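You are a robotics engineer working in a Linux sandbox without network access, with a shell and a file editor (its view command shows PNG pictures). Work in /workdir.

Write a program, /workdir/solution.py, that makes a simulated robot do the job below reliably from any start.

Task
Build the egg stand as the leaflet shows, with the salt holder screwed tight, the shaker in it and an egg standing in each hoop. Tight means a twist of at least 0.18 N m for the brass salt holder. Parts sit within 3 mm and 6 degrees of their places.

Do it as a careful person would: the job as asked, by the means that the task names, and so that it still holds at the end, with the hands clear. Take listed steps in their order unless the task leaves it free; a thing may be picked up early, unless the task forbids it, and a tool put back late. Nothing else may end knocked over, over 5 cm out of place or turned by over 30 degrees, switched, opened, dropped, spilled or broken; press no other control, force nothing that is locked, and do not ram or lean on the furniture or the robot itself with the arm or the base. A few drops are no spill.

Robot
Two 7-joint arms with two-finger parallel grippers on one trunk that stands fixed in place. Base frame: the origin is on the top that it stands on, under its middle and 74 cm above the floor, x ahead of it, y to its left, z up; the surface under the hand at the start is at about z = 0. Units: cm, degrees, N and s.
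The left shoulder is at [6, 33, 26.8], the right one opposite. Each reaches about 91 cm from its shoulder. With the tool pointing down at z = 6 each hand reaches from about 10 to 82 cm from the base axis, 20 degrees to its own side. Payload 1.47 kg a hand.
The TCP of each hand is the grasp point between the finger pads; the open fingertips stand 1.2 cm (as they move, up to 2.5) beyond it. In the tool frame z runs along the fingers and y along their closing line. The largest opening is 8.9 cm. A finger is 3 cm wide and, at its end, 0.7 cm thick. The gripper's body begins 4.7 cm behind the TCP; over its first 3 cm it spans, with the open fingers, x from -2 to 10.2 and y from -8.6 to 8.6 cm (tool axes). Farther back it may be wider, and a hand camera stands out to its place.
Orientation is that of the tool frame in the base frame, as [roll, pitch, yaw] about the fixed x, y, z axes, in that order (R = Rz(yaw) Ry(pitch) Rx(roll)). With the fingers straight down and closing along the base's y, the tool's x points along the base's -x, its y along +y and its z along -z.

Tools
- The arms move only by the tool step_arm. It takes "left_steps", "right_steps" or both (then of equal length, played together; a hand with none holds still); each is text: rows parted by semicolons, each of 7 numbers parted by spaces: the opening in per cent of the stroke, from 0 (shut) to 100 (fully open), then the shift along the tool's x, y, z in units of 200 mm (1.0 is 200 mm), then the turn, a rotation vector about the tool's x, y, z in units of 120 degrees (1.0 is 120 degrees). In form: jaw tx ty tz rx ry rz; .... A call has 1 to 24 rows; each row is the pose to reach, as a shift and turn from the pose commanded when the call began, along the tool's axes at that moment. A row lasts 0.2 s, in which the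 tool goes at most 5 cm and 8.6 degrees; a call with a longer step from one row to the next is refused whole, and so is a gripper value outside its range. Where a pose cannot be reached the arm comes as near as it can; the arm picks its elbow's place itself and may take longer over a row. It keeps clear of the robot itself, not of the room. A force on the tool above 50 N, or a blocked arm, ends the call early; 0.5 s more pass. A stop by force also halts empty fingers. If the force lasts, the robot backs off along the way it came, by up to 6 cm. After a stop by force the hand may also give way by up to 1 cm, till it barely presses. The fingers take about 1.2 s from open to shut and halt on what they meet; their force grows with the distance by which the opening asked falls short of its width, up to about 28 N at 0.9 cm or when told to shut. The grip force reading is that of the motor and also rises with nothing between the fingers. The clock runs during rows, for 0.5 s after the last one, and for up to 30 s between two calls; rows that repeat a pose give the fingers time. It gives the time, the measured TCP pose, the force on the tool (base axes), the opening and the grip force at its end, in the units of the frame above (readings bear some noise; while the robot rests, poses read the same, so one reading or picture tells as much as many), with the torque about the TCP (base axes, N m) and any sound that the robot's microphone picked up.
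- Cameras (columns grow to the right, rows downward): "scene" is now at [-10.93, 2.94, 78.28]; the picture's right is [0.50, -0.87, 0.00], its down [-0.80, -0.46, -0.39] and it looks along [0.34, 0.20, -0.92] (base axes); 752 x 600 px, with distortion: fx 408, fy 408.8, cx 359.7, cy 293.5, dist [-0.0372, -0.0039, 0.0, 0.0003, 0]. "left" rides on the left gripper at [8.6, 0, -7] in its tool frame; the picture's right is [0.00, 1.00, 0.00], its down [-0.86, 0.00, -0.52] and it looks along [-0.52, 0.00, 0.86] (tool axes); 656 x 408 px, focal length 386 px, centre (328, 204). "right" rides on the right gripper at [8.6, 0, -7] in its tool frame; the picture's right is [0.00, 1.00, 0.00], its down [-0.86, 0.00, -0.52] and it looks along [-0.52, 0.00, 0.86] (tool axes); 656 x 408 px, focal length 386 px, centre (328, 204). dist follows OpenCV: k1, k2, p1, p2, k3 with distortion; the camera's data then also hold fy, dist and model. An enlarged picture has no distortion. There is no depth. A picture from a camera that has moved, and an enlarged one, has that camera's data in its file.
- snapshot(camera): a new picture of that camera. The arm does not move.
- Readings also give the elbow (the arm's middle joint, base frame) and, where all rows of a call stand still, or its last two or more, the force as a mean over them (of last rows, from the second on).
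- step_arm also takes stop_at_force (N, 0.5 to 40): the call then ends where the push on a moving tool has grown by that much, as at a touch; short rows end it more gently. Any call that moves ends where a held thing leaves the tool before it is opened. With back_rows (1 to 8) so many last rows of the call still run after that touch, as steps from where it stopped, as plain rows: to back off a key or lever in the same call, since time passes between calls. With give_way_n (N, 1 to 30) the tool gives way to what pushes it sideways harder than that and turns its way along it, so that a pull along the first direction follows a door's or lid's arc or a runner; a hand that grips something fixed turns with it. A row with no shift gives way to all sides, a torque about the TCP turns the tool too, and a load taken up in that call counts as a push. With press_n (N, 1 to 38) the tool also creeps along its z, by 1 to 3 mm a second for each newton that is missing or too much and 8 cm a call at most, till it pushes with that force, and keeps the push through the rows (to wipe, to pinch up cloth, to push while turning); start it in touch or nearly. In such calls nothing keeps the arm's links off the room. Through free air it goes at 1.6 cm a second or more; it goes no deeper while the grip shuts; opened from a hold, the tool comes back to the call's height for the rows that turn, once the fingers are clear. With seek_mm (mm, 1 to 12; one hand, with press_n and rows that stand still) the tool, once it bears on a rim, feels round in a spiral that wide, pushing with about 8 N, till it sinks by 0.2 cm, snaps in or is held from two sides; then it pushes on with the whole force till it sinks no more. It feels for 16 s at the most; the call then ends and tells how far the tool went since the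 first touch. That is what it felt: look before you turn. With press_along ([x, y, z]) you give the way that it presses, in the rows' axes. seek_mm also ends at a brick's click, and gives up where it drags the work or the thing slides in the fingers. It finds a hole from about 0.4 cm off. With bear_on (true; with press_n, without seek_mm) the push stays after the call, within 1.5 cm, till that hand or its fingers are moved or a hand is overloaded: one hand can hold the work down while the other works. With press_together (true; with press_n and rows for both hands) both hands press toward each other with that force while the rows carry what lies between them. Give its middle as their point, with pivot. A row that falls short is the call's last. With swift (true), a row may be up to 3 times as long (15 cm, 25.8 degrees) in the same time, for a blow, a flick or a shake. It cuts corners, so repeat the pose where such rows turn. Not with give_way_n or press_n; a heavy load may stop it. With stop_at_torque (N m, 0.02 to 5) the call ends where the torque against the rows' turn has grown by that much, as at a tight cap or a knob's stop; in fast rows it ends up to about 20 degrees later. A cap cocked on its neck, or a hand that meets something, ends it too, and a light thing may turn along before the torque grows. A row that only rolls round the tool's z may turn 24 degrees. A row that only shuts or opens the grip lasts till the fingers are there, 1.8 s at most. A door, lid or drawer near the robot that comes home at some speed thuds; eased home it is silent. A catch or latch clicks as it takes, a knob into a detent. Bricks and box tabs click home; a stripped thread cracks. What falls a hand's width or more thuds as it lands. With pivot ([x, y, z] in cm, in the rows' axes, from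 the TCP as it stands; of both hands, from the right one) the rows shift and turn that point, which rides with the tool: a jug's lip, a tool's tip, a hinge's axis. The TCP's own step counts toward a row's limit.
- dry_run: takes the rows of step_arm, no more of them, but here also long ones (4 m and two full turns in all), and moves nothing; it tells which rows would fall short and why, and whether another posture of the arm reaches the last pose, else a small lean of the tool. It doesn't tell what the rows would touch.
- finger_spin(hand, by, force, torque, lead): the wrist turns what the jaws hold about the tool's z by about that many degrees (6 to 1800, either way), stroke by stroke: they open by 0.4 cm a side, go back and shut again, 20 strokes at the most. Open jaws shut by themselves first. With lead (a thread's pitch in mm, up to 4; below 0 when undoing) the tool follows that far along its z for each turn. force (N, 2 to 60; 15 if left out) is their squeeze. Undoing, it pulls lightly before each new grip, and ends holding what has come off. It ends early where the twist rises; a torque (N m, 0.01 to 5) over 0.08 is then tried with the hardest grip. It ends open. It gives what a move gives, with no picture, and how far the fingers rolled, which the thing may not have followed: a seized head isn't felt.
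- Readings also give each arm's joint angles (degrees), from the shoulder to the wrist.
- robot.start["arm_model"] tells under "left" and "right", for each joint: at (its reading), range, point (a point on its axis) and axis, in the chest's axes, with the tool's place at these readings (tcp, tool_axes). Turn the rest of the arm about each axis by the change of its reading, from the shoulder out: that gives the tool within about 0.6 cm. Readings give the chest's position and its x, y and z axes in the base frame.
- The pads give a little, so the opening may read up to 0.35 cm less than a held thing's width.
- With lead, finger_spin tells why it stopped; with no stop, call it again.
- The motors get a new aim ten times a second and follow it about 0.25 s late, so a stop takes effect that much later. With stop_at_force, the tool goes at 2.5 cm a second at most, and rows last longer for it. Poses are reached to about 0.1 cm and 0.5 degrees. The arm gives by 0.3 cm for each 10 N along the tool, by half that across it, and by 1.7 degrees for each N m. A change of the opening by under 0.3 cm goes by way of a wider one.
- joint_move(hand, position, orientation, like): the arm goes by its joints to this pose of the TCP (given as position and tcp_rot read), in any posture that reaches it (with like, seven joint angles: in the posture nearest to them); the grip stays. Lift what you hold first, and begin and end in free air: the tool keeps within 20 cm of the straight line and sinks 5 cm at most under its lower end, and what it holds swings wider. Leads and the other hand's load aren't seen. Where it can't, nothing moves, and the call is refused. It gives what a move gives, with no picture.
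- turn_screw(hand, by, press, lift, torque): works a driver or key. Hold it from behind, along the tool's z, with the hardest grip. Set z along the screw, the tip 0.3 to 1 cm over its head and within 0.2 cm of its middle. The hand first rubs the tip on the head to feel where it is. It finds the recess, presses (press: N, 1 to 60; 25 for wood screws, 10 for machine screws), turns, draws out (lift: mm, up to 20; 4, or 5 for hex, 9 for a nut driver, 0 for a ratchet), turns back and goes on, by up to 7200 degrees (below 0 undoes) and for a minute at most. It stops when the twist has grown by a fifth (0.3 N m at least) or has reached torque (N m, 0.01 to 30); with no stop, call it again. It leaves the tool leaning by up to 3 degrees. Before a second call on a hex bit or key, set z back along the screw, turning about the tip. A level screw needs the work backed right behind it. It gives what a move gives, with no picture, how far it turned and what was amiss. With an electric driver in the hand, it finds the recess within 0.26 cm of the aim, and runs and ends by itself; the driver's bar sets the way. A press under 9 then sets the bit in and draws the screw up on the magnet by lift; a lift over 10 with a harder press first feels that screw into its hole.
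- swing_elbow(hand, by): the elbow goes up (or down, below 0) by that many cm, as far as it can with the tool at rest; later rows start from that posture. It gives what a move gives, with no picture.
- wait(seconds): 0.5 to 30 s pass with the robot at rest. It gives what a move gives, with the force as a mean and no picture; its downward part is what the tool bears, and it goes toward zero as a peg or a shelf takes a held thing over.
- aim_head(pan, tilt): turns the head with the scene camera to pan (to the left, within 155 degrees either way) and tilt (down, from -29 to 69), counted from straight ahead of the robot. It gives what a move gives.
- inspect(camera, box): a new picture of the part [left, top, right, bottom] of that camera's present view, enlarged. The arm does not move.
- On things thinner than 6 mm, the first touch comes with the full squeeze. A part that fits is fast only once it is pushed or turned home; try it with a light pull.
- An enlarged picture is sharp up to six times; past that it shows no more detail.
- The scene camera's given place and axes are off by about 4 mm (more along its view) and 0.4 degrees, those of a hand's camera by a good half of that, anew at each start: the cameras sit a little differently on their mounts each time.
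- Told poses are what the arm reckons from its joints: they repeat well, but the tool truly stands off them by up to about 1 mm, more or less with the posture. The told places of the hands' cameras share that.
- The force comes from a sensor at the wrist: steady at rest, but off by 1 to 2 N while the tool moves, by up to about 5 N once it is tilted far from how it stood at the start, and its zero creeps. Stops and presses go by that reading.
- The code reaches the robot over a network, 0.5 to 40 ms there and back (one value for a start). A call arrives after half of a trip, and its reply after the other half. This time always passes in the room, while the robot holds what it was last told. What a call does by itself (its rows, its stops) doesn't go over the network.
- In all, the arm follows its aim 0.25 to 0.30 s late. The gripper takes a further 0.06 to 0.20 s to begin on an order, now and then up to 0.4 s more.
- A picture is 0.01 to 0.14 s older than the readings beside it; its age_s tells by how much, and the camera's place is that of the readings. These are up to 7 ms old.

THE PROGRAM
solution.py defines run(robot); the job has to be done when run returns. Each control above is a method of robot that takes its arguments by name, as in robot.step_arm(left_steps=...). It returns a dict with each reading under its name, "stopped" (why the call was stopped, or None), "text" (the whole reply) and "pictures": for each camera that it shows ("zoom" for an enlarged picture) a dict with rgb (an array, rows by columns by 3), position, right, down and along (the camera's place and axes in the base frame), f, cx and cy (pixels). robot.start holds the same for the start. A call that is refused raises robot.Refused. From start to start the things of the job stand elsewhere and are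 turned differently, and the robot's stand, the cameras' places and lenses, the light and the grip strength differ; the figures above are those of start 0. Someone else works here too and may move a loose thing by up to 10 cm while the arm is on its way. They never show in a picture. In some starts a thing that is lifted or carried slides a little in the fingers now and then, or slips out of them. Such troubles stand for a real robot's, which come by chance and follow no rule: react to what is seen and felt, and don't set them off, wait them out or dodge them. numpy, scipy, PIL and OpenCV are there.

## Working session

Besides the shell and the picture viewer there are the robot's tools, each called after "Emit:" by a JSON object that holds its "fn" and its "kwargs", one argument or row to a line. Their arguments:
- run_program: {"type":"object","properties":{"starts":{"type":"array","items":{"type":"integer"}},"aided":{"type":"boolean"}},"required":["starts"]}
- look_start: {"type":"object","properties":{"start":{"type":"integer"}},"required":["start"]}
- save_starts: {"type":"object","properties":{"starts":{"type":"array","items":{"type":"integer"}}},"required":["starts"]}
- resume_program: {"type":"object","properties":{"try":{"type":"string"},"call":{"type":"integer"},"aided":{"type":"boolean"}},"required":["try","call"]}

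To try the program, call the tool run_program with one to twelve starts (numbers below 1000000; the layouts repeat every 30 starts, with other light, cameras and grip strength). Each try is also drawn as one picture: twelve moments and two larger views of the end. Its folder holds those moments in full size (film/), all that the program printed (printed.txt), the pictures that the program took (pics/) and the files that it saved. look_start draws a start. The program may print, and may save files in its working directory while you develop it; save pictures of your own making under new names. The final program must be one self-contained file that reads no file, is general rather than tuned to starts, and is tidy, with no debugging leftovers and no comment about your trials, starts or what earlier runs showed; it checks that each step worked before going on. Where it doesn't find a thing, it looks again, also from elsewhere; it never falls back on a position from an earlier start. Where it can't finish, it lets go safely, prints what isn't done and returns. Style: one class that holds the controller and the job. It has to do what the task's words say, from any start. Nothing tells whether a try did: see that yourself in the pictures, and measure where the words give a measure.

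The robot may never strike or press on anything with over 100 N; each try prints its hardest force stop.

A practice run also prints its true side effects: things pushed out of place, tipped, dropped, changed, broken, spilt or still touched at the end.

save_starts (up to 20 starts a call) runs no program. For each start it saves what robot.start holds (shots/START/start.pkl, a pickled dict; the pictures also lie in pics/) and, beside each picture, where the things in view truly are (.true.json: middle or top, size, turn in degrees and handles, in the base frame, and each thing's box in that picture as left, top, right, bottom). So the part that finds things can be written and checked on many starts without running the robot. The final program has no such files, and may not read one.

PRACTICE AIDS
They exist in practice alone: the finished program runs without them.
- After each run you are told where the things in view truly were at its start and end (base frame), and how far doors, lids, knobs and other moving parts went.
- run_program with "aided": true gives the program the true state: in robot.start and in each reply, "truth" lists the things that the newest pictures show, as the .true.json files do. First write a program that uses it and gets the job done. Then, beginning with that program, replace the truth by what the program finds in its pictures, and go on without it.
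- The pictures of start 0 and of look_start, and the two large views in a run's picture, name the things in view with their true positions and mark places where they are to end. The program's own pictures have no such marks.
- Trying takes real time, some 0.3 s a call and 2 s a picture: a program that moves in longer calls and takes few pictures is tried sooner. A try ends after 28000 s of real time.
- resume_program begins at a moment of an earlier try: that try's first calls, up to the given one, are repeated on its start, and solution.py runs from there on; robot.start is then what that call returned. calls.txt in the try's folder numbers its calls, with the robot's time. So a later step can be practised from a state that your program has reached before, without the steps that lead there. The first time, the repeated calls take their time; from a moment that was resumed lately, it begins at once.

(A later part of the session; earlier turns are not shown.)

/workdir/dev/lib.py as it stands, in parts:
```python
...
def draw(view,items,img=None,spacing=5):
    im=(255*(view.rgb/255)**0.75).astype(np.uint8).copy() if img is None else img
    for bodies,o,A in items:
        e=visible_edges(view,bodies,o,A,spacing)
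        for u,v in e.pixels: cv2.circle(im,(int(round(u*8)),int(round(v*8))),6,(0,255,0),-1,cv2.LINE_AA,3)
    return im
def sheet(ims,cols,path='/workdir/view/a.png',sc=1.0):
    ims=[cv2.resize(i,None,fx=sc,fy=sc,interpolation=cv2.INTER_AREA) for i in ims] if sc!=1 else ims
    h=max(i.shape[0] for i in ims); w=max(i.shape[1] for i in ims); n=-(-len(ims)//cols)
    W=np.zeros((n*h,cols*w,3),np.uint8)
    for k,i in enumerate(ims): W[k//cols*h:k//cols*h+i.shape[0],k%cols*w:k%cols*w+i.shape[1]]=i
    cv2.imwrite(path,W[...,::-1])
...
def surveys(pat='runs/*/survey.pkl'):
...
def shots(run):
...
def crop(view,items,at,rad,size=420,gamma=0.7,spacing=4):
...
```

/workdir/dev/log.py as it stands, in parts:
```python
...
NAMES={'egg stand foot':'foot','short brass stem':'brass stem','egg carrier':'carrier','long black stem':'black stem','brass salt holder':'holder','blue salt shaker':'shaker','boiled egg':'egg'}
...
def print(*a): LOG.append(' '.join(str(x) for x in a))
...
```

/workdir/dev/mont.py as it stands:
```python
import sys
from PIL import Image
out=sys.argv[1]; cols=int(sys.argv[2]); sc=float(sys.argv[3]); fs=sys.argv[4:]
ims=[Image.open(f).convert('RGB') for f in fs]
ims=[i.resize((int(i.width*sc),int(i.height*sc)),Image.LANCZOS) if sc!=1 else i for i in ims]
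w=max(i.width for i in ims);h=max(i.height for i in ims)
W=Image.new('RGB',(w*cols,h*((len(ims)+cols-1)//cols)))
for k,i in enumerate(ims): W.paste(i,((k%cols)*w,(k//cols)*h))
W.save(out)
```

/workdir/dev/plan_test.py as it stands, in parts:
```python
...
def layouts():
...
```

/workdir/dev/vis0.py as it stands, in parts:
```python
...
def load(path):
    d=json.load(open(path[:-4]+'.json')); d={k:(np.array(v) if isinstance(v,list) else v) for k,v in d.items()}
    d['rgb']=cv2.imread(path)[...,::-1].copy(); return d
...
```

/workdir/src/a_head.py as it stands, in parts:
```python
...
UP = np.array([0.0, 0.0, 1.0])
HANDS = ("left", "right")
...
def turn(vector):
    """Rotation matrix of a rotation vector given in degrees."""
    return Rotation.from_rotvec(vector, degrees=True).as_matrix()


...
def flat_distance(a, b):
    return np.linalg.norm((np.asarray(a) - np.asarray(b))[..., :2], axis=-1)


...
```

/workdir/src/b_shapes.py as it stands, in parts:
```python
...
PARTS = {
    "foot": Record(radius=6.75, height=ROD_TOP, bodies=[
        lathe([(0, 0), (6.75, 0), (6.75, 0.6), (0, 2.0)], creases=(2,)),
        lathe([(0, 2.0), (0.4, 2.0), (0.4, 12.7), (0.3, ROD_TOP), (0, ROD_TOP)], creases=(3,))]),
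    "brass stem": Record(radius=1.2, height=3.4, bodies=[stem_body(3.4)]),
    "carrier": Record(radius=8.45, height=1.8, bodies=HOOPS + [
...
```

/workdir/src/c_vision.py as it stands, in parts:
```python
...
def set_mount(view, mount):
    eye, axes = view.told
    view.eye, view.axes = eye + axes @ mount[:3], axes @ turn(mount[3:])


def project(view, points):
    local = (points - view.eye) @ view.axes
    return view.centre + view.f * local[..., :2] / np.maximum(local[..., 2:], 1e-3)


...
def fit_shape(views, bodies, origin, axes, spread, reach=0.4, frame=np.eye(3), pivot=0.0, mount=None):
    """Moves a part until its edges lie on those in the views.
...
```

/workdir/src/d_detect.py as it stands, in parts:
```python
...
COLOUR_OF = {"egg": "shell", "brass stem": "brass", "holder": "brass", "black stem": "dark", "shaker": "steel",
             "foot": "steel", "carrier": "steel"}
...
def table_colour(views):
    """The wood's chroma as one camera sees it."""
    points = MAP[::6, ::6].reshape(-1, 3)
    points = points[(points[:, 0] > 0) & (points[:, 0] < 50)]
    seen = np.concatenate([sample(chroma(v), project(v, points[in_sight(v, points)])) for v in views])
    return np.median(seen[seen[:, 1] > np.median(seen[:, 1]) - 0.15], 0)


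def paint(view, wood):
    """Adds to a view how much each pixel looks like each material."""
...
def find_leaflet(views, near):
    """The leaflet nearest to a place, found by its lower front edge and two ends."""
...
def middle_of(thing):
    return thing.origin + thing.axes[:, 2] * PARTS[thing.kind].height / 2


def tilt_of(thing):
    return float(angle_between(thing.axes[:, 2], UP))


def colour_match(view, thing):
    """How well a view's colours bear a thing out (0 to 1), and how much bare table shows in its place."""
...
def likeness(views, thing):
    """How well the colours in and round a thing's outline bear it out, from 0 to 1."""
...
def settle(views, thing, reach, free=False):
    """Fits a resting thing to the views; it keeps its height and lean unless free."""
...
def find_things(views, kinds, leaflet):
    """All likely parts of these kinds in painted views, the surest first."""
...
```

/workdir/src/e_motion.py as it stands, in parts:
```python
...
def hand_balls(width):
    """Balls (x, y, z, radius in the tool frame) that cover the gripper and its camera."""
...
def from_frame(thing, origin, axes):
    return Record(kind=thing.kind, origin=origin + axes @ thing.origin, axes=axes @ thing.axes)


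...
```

```bash
cd /workdir && rm -f view/a.png; python3 dev/mont.py view/a.png 3 0.7 runs/006_start11/pics/0{10,12,15,17,21,23}_zoom.png; cat runs/006_start11/solution.py | tail -40
```

```text
            e=np.concatenate([p-pp,20*Rot.from_matrix(R@RR.transpose(0,2,1)).as_rotvec()],1)
            J=np.concatenate([np.cross(A,pp[:,None]-P),20*A],2)[:,free]
            dq=np.linalg.solve(J@J.transpose(0,2,1)+np.eye(6)*2,J@e[...,None])[...,0]
            dq*=np.minimum(1,0.4/np.abs(dq).max(1).clip(1e-9))[:,None]
            q[:,free]+=np.degrees(dq); q[:,6]=wrap(q[:,6])
        return q,np.linalg.norm(e,axis=1)
def jm(d,h,p,R,j3=0,like=None):
    k=Kin(d.r.start['arm_model'][h],np.array(d.r.start['chest position'])); sg=-1 if h=='left' else 1
    w=np.array(p)-R[:,2]*24.7; a=az(h,w); y,t=yaw_tilt(R)
    q,e=k.ik(np.array(p,float),R,[sg*a-j3,0,j3,110,0,70,-sg*wrap(y-a+180)])
    t0=time.time(); T0=d.last['time']
    try: r=d.upd(d.r.joint_move(hand=h,position=[float(v) for v in p],orientation=[float(v) for v in Rot.from_matrix(R).as_euler('xyz',degrees=True)],like=[float(v) for v in q[0]]))
    except d.r.Refused as ex: print('refused',np.round(q[0]),e,ex); return None
    print('jm',h,np.round(p,1),'want',np.round(q[0],1),np.round(e,2),'got',r[h+'_joint angles'],'pos',r[h+'_position'],r[h+'_tcp_rot'],'dt',round(r['time']-T0,1),round(time.time()-t0,1),r['stopped'])
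    return r
def run(robot):
    d=Dev(robot)
    r=jm(d,'left',[35,55,35],tool(120)); print(r['text'])
    jm(d,'right',[35,-10,35],tool(-90))
    r=jm(d,'right',[35,-10,35],tool(-90),j3=30)
    r=d.go('right',[([35,-10,20],tool(-90))]); print(r['right_joint angles'])
    r=d.go('right',[([35,-10,35],tool(-90))]); print(r['right_joint angles'])
    sc=robot.start['pictures']['scene']
    out=[]
    def shot(c,rad):
        u,v=project(sc,c); s=rad*sc['f']/((np.array(c)-sc['position'])@sc['along'])
        z=robot.inspect(camera='scene',box=[int(u-s*1.25),int(v-s),int(u+s*1.25),int(v+s)])['pictures']['zoom']
        out.append((z,d.pose('right'),d.last['right_width']))
    al=np.array([25,0,45])-sc['position']; al/=np.linalg.norm(al); z=np.array([0,1.,0]); z-=al*(al@z); z/=np.linalg.norm(z)
    R=np.stack([al,np.cross(z,al),z],1)
    for RR in (R@Rz(180),R@Rz(90)):
        if jm(d,'right',[25,3,45],RR) is None: continue
        for j in (100,55,25,0):
            r=d.go('right',[([25,3,45],RR)],jaw=j,hold=6); print(j,r['right_width'],r['right_finger_force'])
            shot(np.array([25,3,45])-z*6,13)
    pickle.dump(out,open('grip.pkl','wb'))
    robot.snapshot(camera='scene')
    jm(d,'right',[30,-20,30],tool(-90))
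    for j in (100,60,50,36,25,0):
        r=d.go('right',[([30,-20,30],tool(-90))],jaw=j,hold=6); print(j,r['right_width'],r['right_finger_force']); robot.snapshot(camera='right')
```

View /workdir/view/a.png

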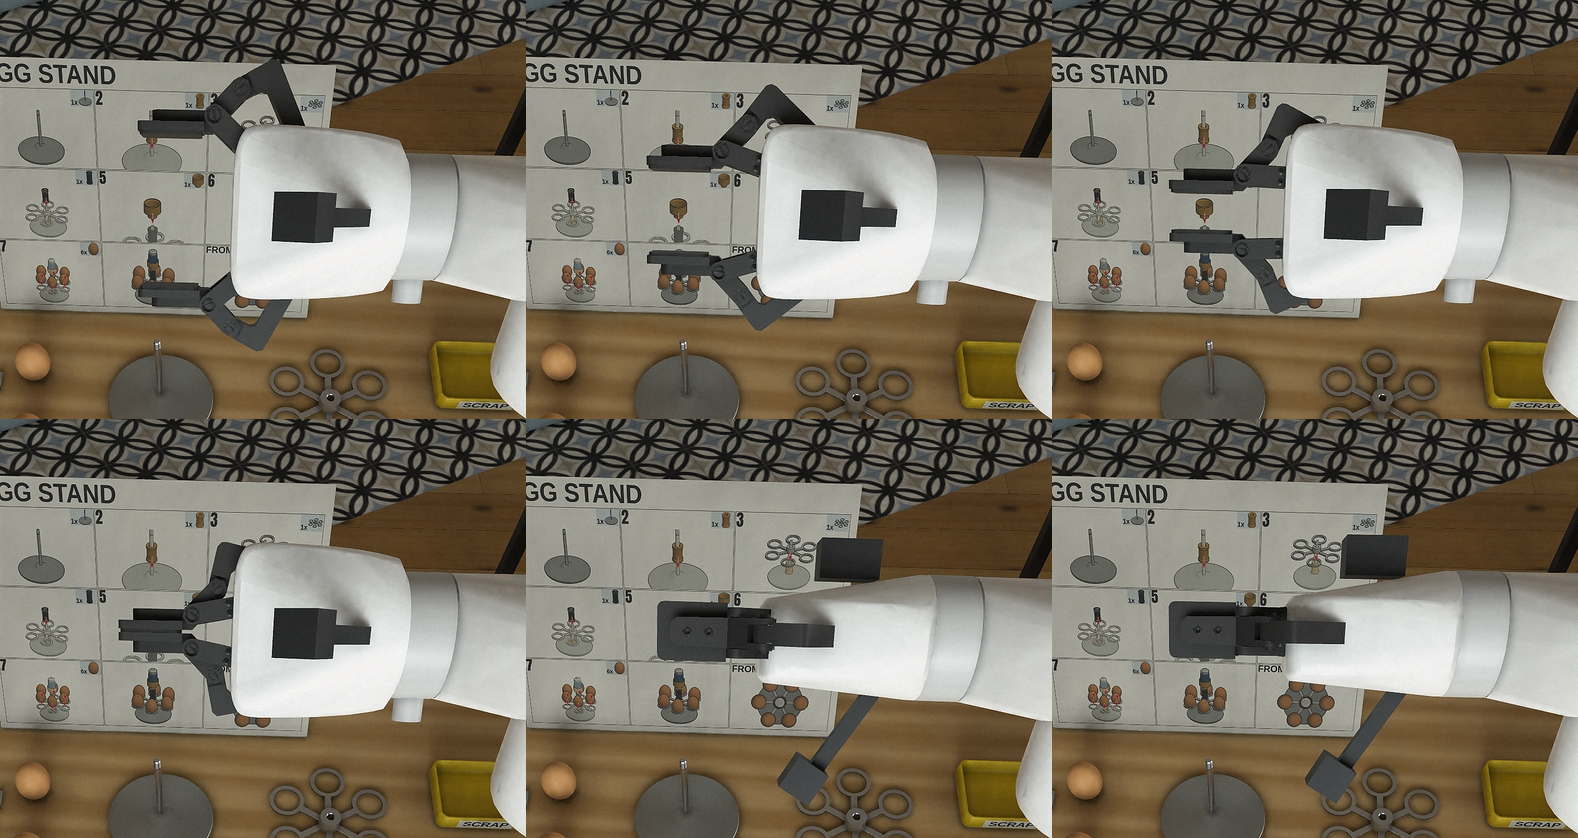

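```bash
cd /workdir && cat > /tmp/a.py <<'E'
exec(open('dev/lib.py').read())
G=pickle.load(open('runs/006_start11/grip.pkl','rb'))
ims=[]
for k in (1,5):
    z,(p,R),w=G[k]
    A=np.stack([z[a] for a in('right','down','along')],1); v=Record(eye=np.array(z['position']),axes=A,f=z['f'],centre=np.array([z['cx'],z['cy']])-.5)
    im=z['rgb'].copy(); print(R.T@(v.eye-p), w)
    # grid in tool plane
    ax=0 if k==5 else 1
    for a in range(-10,12,2):
        for b in range(-26,5,2):
            q=np.zeros(3); q[ax]=a; q[2]=b; u=project(v,p+R@q); cv2.circle(im,tuple(np.round(u).astype(int)),2 if a and b else 3,(255,0,0) if a and b else (0,0,255),-1)
    for x,y,zz,r in hand_balls(w):
        c=p+R@np.array([x,y,zz]); u=project(v,c); cv2.circle(im,tuple(np.round(u).astype(int)),int(r*v.f/np.linalg.norm(c-v.eye)),(0,255,0),1)
    ims.append(im)
sheet(ims,2)
E
rm -f view/a.png; python3 /tmp/a.py
```

```text
[48.33  -0.136 -2.75 ] 4.88
[ 0.095 48.342 -2.929] 4.85
```

View /workdir/view/a.png

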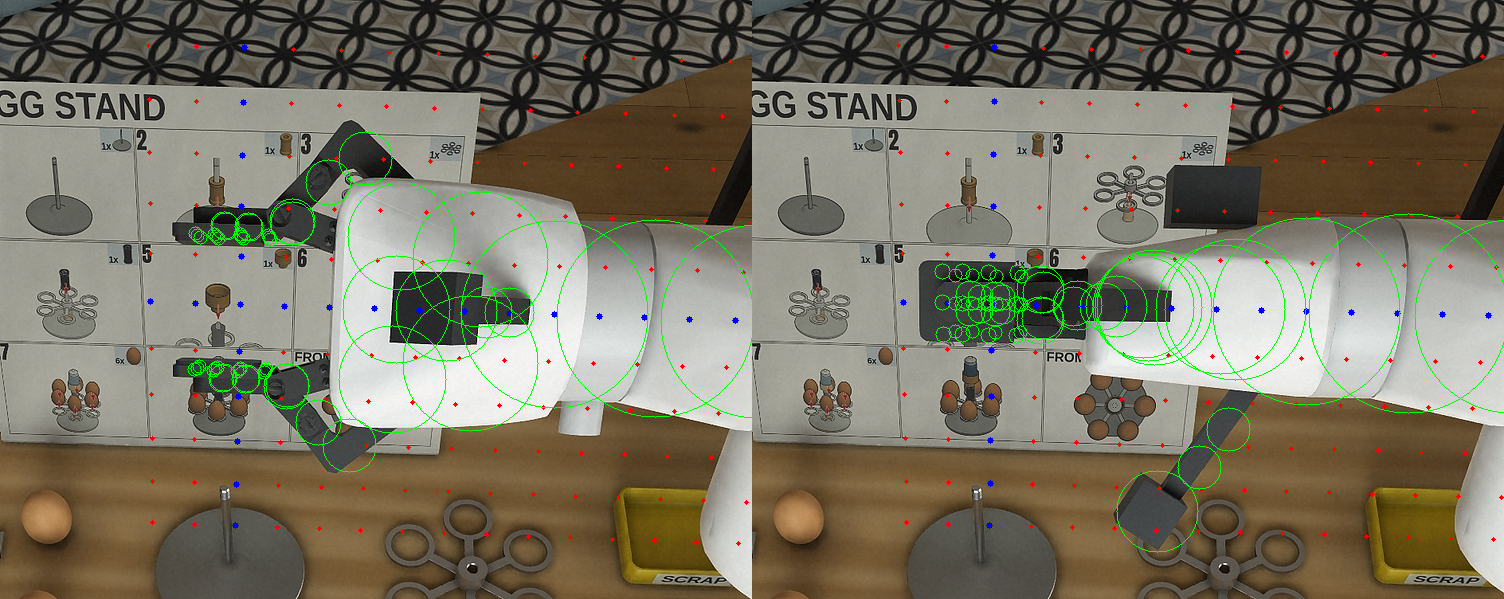

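```bash
cd /workdir
cat > /tmp/a.py <<'E'
exec(open('dev/lib.py').read())
S=shots('012_start22')
ims=[]
for i,v in enumerate(S):
    d=v.d
    if d.by=='put' and d.held and d.held.kind=='carrier':
        h=from_frame(d.held,v.tcp,v.tool)
        ims.append(draw(v,[(PARTS['carrier'].bodies,h.origin,h.axes)],spacing=8))
        ims.append(draw(S[i-1],[(PARTS['carrier'].bodies,t.origin,t.axes) for t in S[i-1].d.loose if t.kind=='carrier'],spacing=8))
        ims.append(draw(S[i+1],[]))
        ims.append(draw(S[-1],[]))
sheet(ims,2,sc=1.1)
E
rm -f view/a.png; python3 /tmp/a.py; cat runs/012_start22/printed.txt | tail -20 | cut -c1-600
```

```text
(no output)
```

View /workdir/view/a.png

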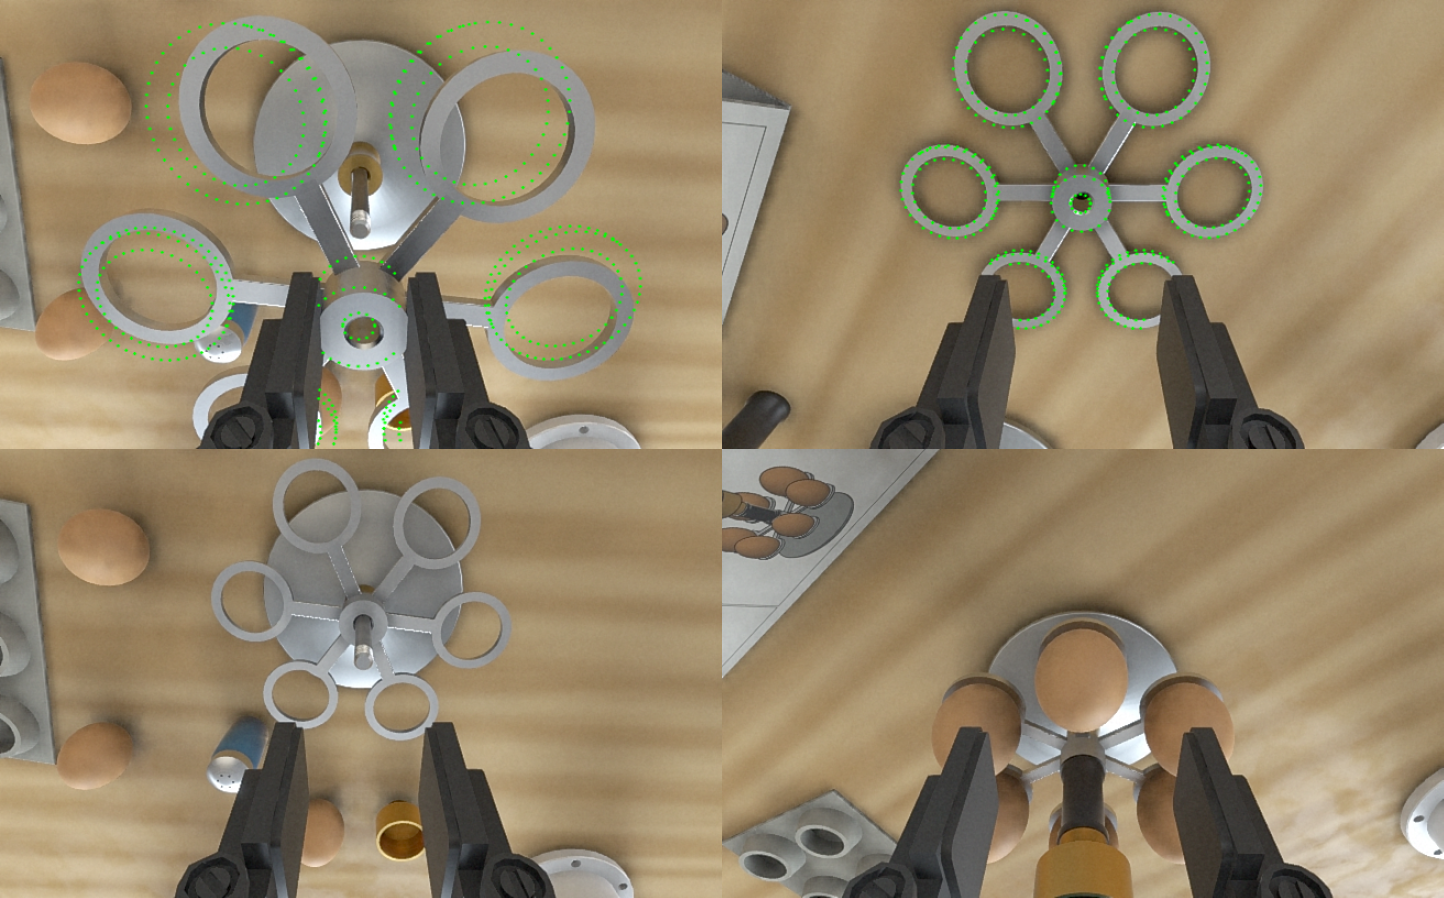

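```bash
cd /workdir && (python3 dev/t6.py 4 17 30 31 32 33 35 > /tmp/t6a.txt & python3 dev/t6.py 36 37 38 39 40 41 42 > /tmp/t6b.txt; wait); cat /tmp/t6a.txt /tmp/t6b.txt | cut -c1-330
cat > /tmp/a.py <<'E'
exec(open('dev/plan_test.py').read().split("if __name__")[0])
for s,T in layouts():
    f=[t for t in T if t['name']=='egg stand foot'][0]; L=[t for t in T if t['name']=='egg stand leaflet'][0]
    J=[t for t in T if t['name'] in NAMES]
    O=[t for t in T if t['name'] not in NAMES and 'leaflet' not in t['name']]
    print(s,len(J),'maxd foot %.0f'%max(flat_distance(t['centre'],f['centre']) for t in J),'dyL %.0f..%.0f'%(min(t['centre'][1]-L['centre'][1] for t in J),max(t['centre'][1]-L['centre'][1] for t in J)), end=' | ')
print(); print({(t['name'],tuple(t['size'])) for s,T in layouts() for t in T if t['name'] not in NAMES})
E
python3 /tmp/a.py
```

```text
17 lf [-0.2 -0.2] 3+20s egg0.87 egg0.87 brass0.86 egg0.84 foot0.83 egg0.82 egg0.82 egg0.80 shake0.76 carri0.63 black0.61 
    FALSE ['brass stem0.60@26,-48n1', 'brass stem0.52@22,-5n3', 'black stem0.34@25,56n2', 'black stem0.30@24,-57n1', 'egg0.30@27,-52n1', 'egg0.28@26,-45n1', 'black stem0.26@25,50n2'] MISS [('brass salt holder', [21.7, -5.0, 1.8])]
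4 lf [-0.2 -0.2] 2+18s black0.90 shake0.89 egg0.85 egg0.82 foot0.81 egg0.78 carri0.77 brass0.64 egg0.62 egg0.53(e0.6)(T93/0) egg0.53(e0.9) 
    FALSE ['holder0.64@20,-54n1', 'brass stem0.46@18,-6n3', 'egg0.37@23,-57n1', 'egg0.33@21,-50n1', 'egg0.32@23,-46n1', 'black stem0.30@27,52n2', 'foot0.27@23,47n2'] MISS [('brass salt holder', [17.9, -6.2, 1.8])]
30 lf [-0.1  0. ] 4+18s carri0.97 egg0.92 egg0.92 egg0.89 egg0.85 egg0.83 foot0.76 brass0.73 shake0.71 egg0.70 holde0.58 black0.42(e1.0) 
    FALSE ['egg0.43@17,-55n1', 'black stem0.30@22,42n3', 'egg0.29@76,-51n1', 'foot0.29@26,38n3'] MISS []
31 lf [-0.4 -0.1] 3+20s egg0.99 black0.97 carri0.96 egg0.94 brass0.90 egg0.89 egg0.88 foot0.85 shake0.84 egg0.83 egg0.79 holde0.59 
    FALSE ['holder0.66@26,-59n1', 'black stem0.40@38,45n1', 'egg0.35@26,-55n1', 'black stem0.33@24,46n2', 'brass stem0.32@-8,-23n1', 'black stem0.27@25,40n3', 'brass stem0.26@42,-42n1'] MISS []
32 lf [ 0.  -0.2] 2+17s foot0.98 egg0.97 egg0.97 egg0.95 egg0.94 carri0.92 egg0.90 egg0.84 black0.80 brass0.71 shake0.70 holde0.56 
    FALSE ['brass stem0.56@26,-58n1', 'black stem0.33@39,47n2', 'black stem0.33@25,47n2', 'black stem0.32@32,47n2', 'egg0.31@26,-55n1', 'egg0.29@27,-50n1', 'foot0.28@28,43n2', 'black stem0.28@25,40n3', 'shaker0.27@39,49n2'] MISS []
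33 lf [ 0.5 -0. ] 3+17s carri0.93(e0.6) black0.89(e0.5) egg0.89(e0.5) egg0.87 brass0.84 foot0.80(e0.5) egg0.73 shake0.72 egg0.64(e1.3) holde0.62(e0.6) egg0.62(e0.5) egg0.47 
    FALSE ['shaker0.42@37,-56n1', 'black stem0.40@25,27n2', 'black stem0.39@40,-58n1', 'shaker0.37@43,-57n1', 'black stem0.34@25,20n2', 'foot0.32@37,23n2', 'shaker0.32@41,16n2', 'foot0.28@28,23n2'] MISS []
35 lf [0.  0.2] 3+16s egg0.97 egg0.94 shake0.94 foot0.93 carri0.92 egg0.89 egg0.86 egg0.78 egg0.76 black0.76 brass0.69 holde0.63 
    FALSE ['black stem0.39@26,27n2', 'black stem0.36@25,20n2', 'foot0.31@37,22n2', 'shaker0.28@37,-57n1', 'foot0.26@28,23n2', 'carrier0.26@51,-28n3'] MISS []
36 lf [-0.2  0.2] 2+19s shake0.98 egg0.94 egg0.92 egg0.90 egg0.89 foot0.88 egg0.87 egg0.82 carri0.68 brass0.64 black0.62 holde0.60 
    FALSE ['holder0.60@26,-49n1', 'egg0.37@27,-45n1', 'black stem0.34@24,-57n1', 'black stem0.31@25,50n2', 'black stem0.31@25,56n2', 'shaker0.31@26,-40n2', 'black stem0.29@32,57n2', 'brass stem0.28@-7,-23n1'] MISS []
37 lf [0.2 0.2] 2+20s carri0.95 black0.94 egg0.94 shake0.92 foot0.90 egg0.89 egg0.86 egg0.83 egg0.79 holde0.72 egg0.71(e0.6)(T93/40) brass0.47(e1.1) 
    FALSE ['shaker0.45@31,-53n1', 'black stem0.38@25,30n2', 'black stem0.35@25,37n2', 'black stem0.29@33,37n3', 'egg0.26@-8,-3n1'] MISS []
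38 lf [-0.2  0. ] 3+18s egg0.90 shake0.89 egg0.89 foot0.84 egg0.80 black0.80 egg0.79 egg0.76 carri0.75 egg0.64 holde0.60 brass0.47 
    FALSE ['holder0.52@21,-54n1', 'egg0.30@22,-50n1', 'foot0.29@22,48n2', 'shaker0.28@22,-46n1', 'black stem0.28@26,44n3'] MISS []
39 lf [0.1 0. ] 2+20s carri0.95 egg0.89 egg0.88 brass0.88 egg0.82 egg0.74 foot0.74 egg0.69 holde0.67 egg0.62(e0.5) shake0.54 black0.39(e1.2) 
    FALSE ['black stem0.34@75,-49n1', 'black stem0.32@16,35n2'] MISS []
40 lf [0.1 0.1] 3+19s egg0.97 carri0.96 egg0.92 egg0.90 egg0.90 black0.89 egg0.88 shake0.84 foot0.83 brass0.79 egg0.62(T93/0) 
    FALSE ['brass stem0.66@26,-48n1', 'brass stem0.61@18,2n2', 'black stem0.35@24,-57n1', 'brass stem0.35@-8,1n1', 'egg0.33@27,-45n1', 'black stem0.33@25,49n2', 'egg0.31@27,-53n1', 'black stem0.29@25,56n2', 'foot0.29@27,53n2', 'brass stem0.25@-7,-23n1'] MISS [('brass salt holder', [17.8, 2.9, 1.8])]
41 lf [ 0.2 -0.2] 3+20s carri0.97 egg0.93 brass0.93 egg0.92 egg0.91 egg0.90 egg0.89 egg0.86 foot0.69 shake0.64 black0.44(e0.7) 
    FALSE ['brass stem0.61@22,13n2', 'black stem0.38@25,36n2', 'black stem0.38@25,29n2', 'shaker0.37@30,-54n1', 'black stem0.37@39,36n3', 'egg0.29@-8,2n1'] MISS [('brass salt holder', [21.8, 13.1, 1.8])]
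42 lf [0.2 0. ] 2+17s egg0.90 carri0.90 egg0.89 shake0.85 egg0.81 egg0.78 brass0.74 foot0.73 black0.64 holde0.59 egg0.55(e0.7) egg0.54 
    FALSE ['black stem0.42@4,48n1', 'black stem0.32@25,17n2', 'black stem0.31@25,9n3', 'foot0.28@37,13n3', 'black stem0.28@32,17n3', 'foot0.28@28,13n3'] MISS []
0 12 maxd foot 45 dyL -31..33 | 1 12 maxd foot 41 dyL -29..38 | 2 12 maxd foot 41 dyL -36..40 | 3 12 maxd foot 36 dyL -32..32 | 4 12 maxd foot 43 dyL -28..38 | 5 12 maxd foot 52 dyL -23..44 | 6 12 maxd foot 42 dyL -31..39 | 7 12 maxd foot 48 dyL -27..41 | 8 12 maxd foot 49 dyL -40..35 | 9 12 maxd foot 41 dyL -30..38 | 10 12 maxd foot 41 dyL -24..41 | 11 12 maxd foot 37 dyL -25..34 | 12 12 maxd foot 39 dyL -26..38 | 13 9 maxd foot 39 dyL -23..45 | 14 11 maxd foot 41 dyL -30..34 | 15 11 maxd foot 39 dyL -26..39 | 16 10 maxd foot 42 dyL -32..43 | 17 12 maxd foot 43 dyL -32..37 | 18 12 maxd foot 37 dyL -23..37 | 19 12 maxd foot 42 dyL -18..46 | 20 11 maxd foot 38 dyL -27..22 | 21 11 maxd foot 39 dyL -22..28 | 22 12 maxd foot 35 dyL -24..33 | 23 11 maxd foot 41 dyL -24..40 | 24 11 maxd foot 37 dyL -26..33 | 25 12 maxd foot 40 dyL -21..38 | 26 12 maxd foot 40 dyL -26..36 | 27 9 maxd foot 40 dyL -30..42 | 28 9 maxd foot 44 dyL -25..34 | 29 11 maxd foot 36 dyL -16..42 | 
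{('yellow scrap tray', (12.0, 9.0, 2.6)), ('new red seal', (2.2, 2.2, 0.8)), ('beer tap leaflet', (42.0, 19.3, 26.5)), ('egg stand leaflet', (42.0, 19.3, 26.5)), ('pulp egg flat', (13.6, 20.0, 1.8)), ('worn brown seal', (2.2, 2.2, 0.8)), ('clear globe', (13.3, 13.3, 9.2)), ('peg board', (19.0, 6.0, 1.9))}
```

```bash
cd /workdir && cat >> dev/lib.py <<'E'
def thing_from(t):
    k=NAMES[t['name']]; A=turn(t['yaw']*UP)
    if t['tilt']>5: A=turn(t['yaw']*UP)@turn([0,t['tilt'],0.])
    off=t['tilt']>5 or t['centre'][2]>3.1 and k=='egg'
    return Record(kind=k,axes=A,origin=np.array(t['centre'])*[1,1,1 if off else 0]-(A[:,2]*PARTS[k].height/2 if off else 0))
def calibrated(only=()):
    for s,vs,T,d in surveys():
        if only and s not in only: continue
        path=f'/tmp/mount{s}.pkl'
        if os.path.exists(path): M=pickle.load(open(path,'rb'))
        else:
            th=[thing_from(t) for t in T if t['name'] in NAMES and t['tilt']<5]
            B=[Record(**{**vars(b),'at':t.origin+t.axes@b.at}) for t in th for b in PARTS[t.kind].bodies]; M={}
            for h in HANDS:
                M[h]=np.zeros(6)
                for reach in (1.0,0.4): fit_shape([v for v in vs if v.hand==h],B,np.zeros(3),np.eye(3),[0.03]*3+[0]*3,reach,mount=M[h])
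            pickle.dump(M,open(path,'wb'))
        for h in HANDS:
            w=table_colour([v for v in vs if v.hand==h])
            for v in vs:
                if v.hand==h: paint(v,w); set_mount(v,M[h])
        yield s,vs,T,d
E
cat > dev/t6.py <<'E'
exec(open('dev/lib.py').read())
import time
only=[int(a) for a in sys.argv[1:]]
for s,vs,T,d in calibrated(only):
    t0=time.time()
    foot=find_things(vs,['foot'],None)[0]; lf=find_leaflet(vs,foot.origin); t1=time.time()
    th=find_things(vs,list(PARTS),lf); out=[]; bad=[]; hit=[]
    for x in th:
        m=[t for t in T if NAMES.get(t['name'])==x.kind and flat_distance(t['centre'],middle_of(x))<1.5]
        if m:
            hit.append(m[0]); e=flat_distance(m[0]['centre'],middle_of(x))
            out.append(f"{x.kind[:3]}{100*x.score:.0f}"+(f"(e{e:.1f})" if e>0.3 else '')+(f"(T{tilt_of(x):.0f}/{m[0]['tilt']})" if abs(tilt_of(x)-m[0]['tilt'])>10 else ''))
        else: bad.append(f"{x.kind[:3]}{100*x.score:.0f}@{middle_of(x)[0]:.0f},{middle_of(x)[1]:.0f}")
    miss=[(t['name'],t['centre']) for t in T if t['name'] in NAMES and not any(t is u for u in hit)]
    print(s,f'{time.time()-t1:.0f}s',' '.join(out),'| FALSE',' '.join(bad),'MISS '+str(miss) if miss else '')
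E
cat > dev/t6.sh <<'E'
export OMP_NUM_THREADS=1 OPENBLAS_NUM_THREADS=1
python3 dev/t6.py 4 17 30 31 32 33 35 > /tmp/t6a.txt 2>&1 & python3 dev/t6.py 36 37 38 39 40 41 42 > /tmp/t6b.txt 2>&1; wait; cat /tmp/t6a.txt /tmp/t6b.txt | cut -c1-330
E
bash dev/t6.sh
```

```text
17 16s car94 egg90 egg89 egg87 foo87 egg85 bra85 egg84 sha83 egg81 bla79 hol58 | FALSE hol63@26,-49 foo31@28,53 bla30@24,-57 bla30@25,50 egg28@26,-53 egg27@27,-45 sha26@26,-42 bla26@25,56 
4 15s car95 bra95 egg94 bla93 egg91 sha90 foo89 egg86 egg81 egg65 egg61 hol58 | FALSE hol59@21,-54 egg33@22,-50 bla32@20,44 bla31@20,51 car27@36,7 foo27@23,48 
30 18s car98 bla96 egg94 egg92 bra92 egg90 egg89 egg88 egg87 foo87 sha83 hol56 | FALSE sha56@19,-48 sha36@17,-56 egg29@77,-52 foo27@27,38 egg25@65,-49 
31 16s car98 bla96 egg94 egg91 egg91 egg90 egg87 foo86 egg84 sha82 hol64 bra46(e0.9) | FALSE bra78@26,-59 sha33@39,48 egg32@28,-50 bla32@25,46 bla31@25,40 egg29@26,-55 bra29@-8,-24 bra29@43,-43 
32 19s foo98 egg98 egg97 car96 egg95 egg94 egg88 bra86 egg84 bla80 sha76 hol58 | FALSE bra58@26,-58 bla31@25,46 foo28@28,43 bla28@38,47 egg28@27,-55 
33 19s car95 egg94 egg94 foo93 egg91 egg88 bra88 sha88 egg88 bla85 hol68 egg56(e0.7) | FALSE bla43@40,-57 sha41@42,-57 sha33@40,16 sha32@37,-57 bla32@25,26 foo31@36,23 foo30@27,23 bla30@25,20 
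35 21s egg97 foo94 egg94 car93 egg93 sha92 egg92 egg91 bra82 bla81 egg68 hol52 | FALSE bla34@26,20 bla32@26,27 foo29@38,22 sha28@41,16 sha27@37,-57 sha27@42,-57 
36 16s sha98 car96 egg95 egg94 egg94 egg93 foo90 egg89 egg87 bra86 bla69 hol55 | FALSE bra60@26,-48 egg37@26,-45 bla32@24,-57 foo31@28,53 bla31@25,50 sha30@26,-41 bla29@25,56 bra28@-8,-23 
37 18s car97 sha94 egg93 bla93 foo90 bra90 egg90 egg86 egg84 egg83 egg77(e0.3)(T93/40) hol66 | FALSE sha45@31,-53 bla35@25,29 bla34@25,37 bla31@39,37 bla26@32,36 
38 15s egg96 car95 foo94 egg93 egg93 bla93 egg92 egg91 egg91 sha88 hol52 bra48(e0.8) | FALSE bra53@21,-54 bla34@20,51 egg31@22,-50 bla30@27,52 bla30@20,45 bla29@27,44 foo29@23,48 egg27@22,-57 car27@33,9 egg27@23,-45 egg26@76,61 
39 17s egg100 egg97 car96 sha96 bra93 egg92 egg92 egg89 foo88 egg87 hol65 bla52(e0.8) | FALSE bla38@17,36 bla36@75,-49 egg34@17,-58 sha29@6,-1 egg28@76,-54 sha27@17,39 
40 21s car97 egg97 egg93 bla91 egg90 egg90 egg88 foo85 sha83 bra82 egg55(e0.7) | FALSE bra63@26,-48 bra62@18,3 sha53@44,-35 bla40@32,49 bla37@24,-57 egg35@26,-45 foo35@28,53 bla33@25,50 bra31@-8,1 egg27@26,-53 bra25@-8,-23 bla25@25,56 MISS [('brass salt holder', [17.8, 2.9, 1.8])]
41 24s car97 bra96 egg95 egg93 egg91 egg90 foo90 egg88 egg82 hol72 sha70 bla44(e0.7) | FALSE bla45@25,37 sha38@31,-54 bla35@39,37 bla33@25,29 egg31@-9,2 
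42 17s bra96 egg94 sha93 egg91 car90 egg90 egg90 foo89 bla88 egg84 egg80 | FALSE bra54@37,-25 foo31@37,13 bla30@25,17 foo29@28,13 bla27@32,17 MISS [('brass salt holder', [36.7, -24.9, 1.8])]
```

```bash
cd /workdir && cat > dev/t7.py <<'E'
exec(open('dev/lib.py').read())
cases=[(int(a.split(':')[0]),a.split(':')[1]) for a in sys.argv[1:]]
ims=[]
for s,vs,T,d in calibrated([c[0] for c in cases]):
    for s2,k in cases:
        if s2!=s: continue
        ts=[thing_from(t) for t in T if NAMES.get(t['name'],'').startswith(k)]
        def sc(t):
            sh=[v for v in vs if (colour_match(v,t) or (0,0))[0]>0.3][:3]
            return (lambda x:x.support*likeness(sh,x))(settle(sh,t,0.3)) if sh else 0
        t=min(ts,key=sc); sh=[v for v in vs if colour_match(v,t)][:3]
        print(s,t.kind,t.origin,'score at truth %.2f'%sc(t),[(np.round(colour_match(v,t),2).tolist(),round(settle([v],t,0.3).support,2),round(likeness([v],t),2)) for v in sh])
        for v in sh:
            a=crop(v,[(PARTS[t.kind].bodies,t.origin,t.axes)],middle_of(t),4.5,size=200,spacing=4)
            w=Record(**{**vars(v),'rgb':np.repeat(255*v.colours[COLOUR_OF[t.kind]][...,None],3,2)})
            ims+=[a,crop(w,[],middle_of(t),4.5,size=200,gamma=1)]
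        ims+=[np.zeros((200,200,3),np.uint8)]*(6-2*len(sh))
sheet(ims,6)
E
rm -f view/a.png; python3 dev/t7.py 40:holder 42:holder 31:brass 38:brass 39:black 41:black
```

```text
31 brass stem [15.6 -0.7  0. ] score at truth 0.87 [([0.99, 0.0], 0.92, 1.0), ([0.86, 0.0], 1.0, 0.93), ([0.85, 0.04], 0.94, 0.92)]
38 brass stem [23.9 12.3  0. ] score at truth 0.89 [([0.95, 0.02], 0.96, 0.97), ([0.83, 0.07], 0.93, 0.91)]
39 black stem [27.4 -3.9  0. ] score at truth 0.82 [([0.89, 0.34], 0.93, 0.94), ([0.88, 0.36], 0.8, 0.94), ([0.75, 0.23], 0.84, 0.87)]
40 holder [17.8  2.9  0. ] score at truth 0.54 [([1.0, 0.0], 0.43, 1.0), ([1.0, 0.0], 0.64, 1.0)]
41 black stem [20.2 -2.2  0. ] score at truth 0.89 [([0.81, 0.36], 0.98, 0.9), ([0.89, 0.18], 1.0, 0.94), ([0.91, 0.34], 0.96, 0.96)]
42 holder [ 36.7 -24.9   0. ] score at truth 0.68 [([0.99, 0.01], 0.64, 0.99), ([1.0, 0.0], 0.7, 1.0), ([1.0, 0.0], 0.75, 1.0)]
```

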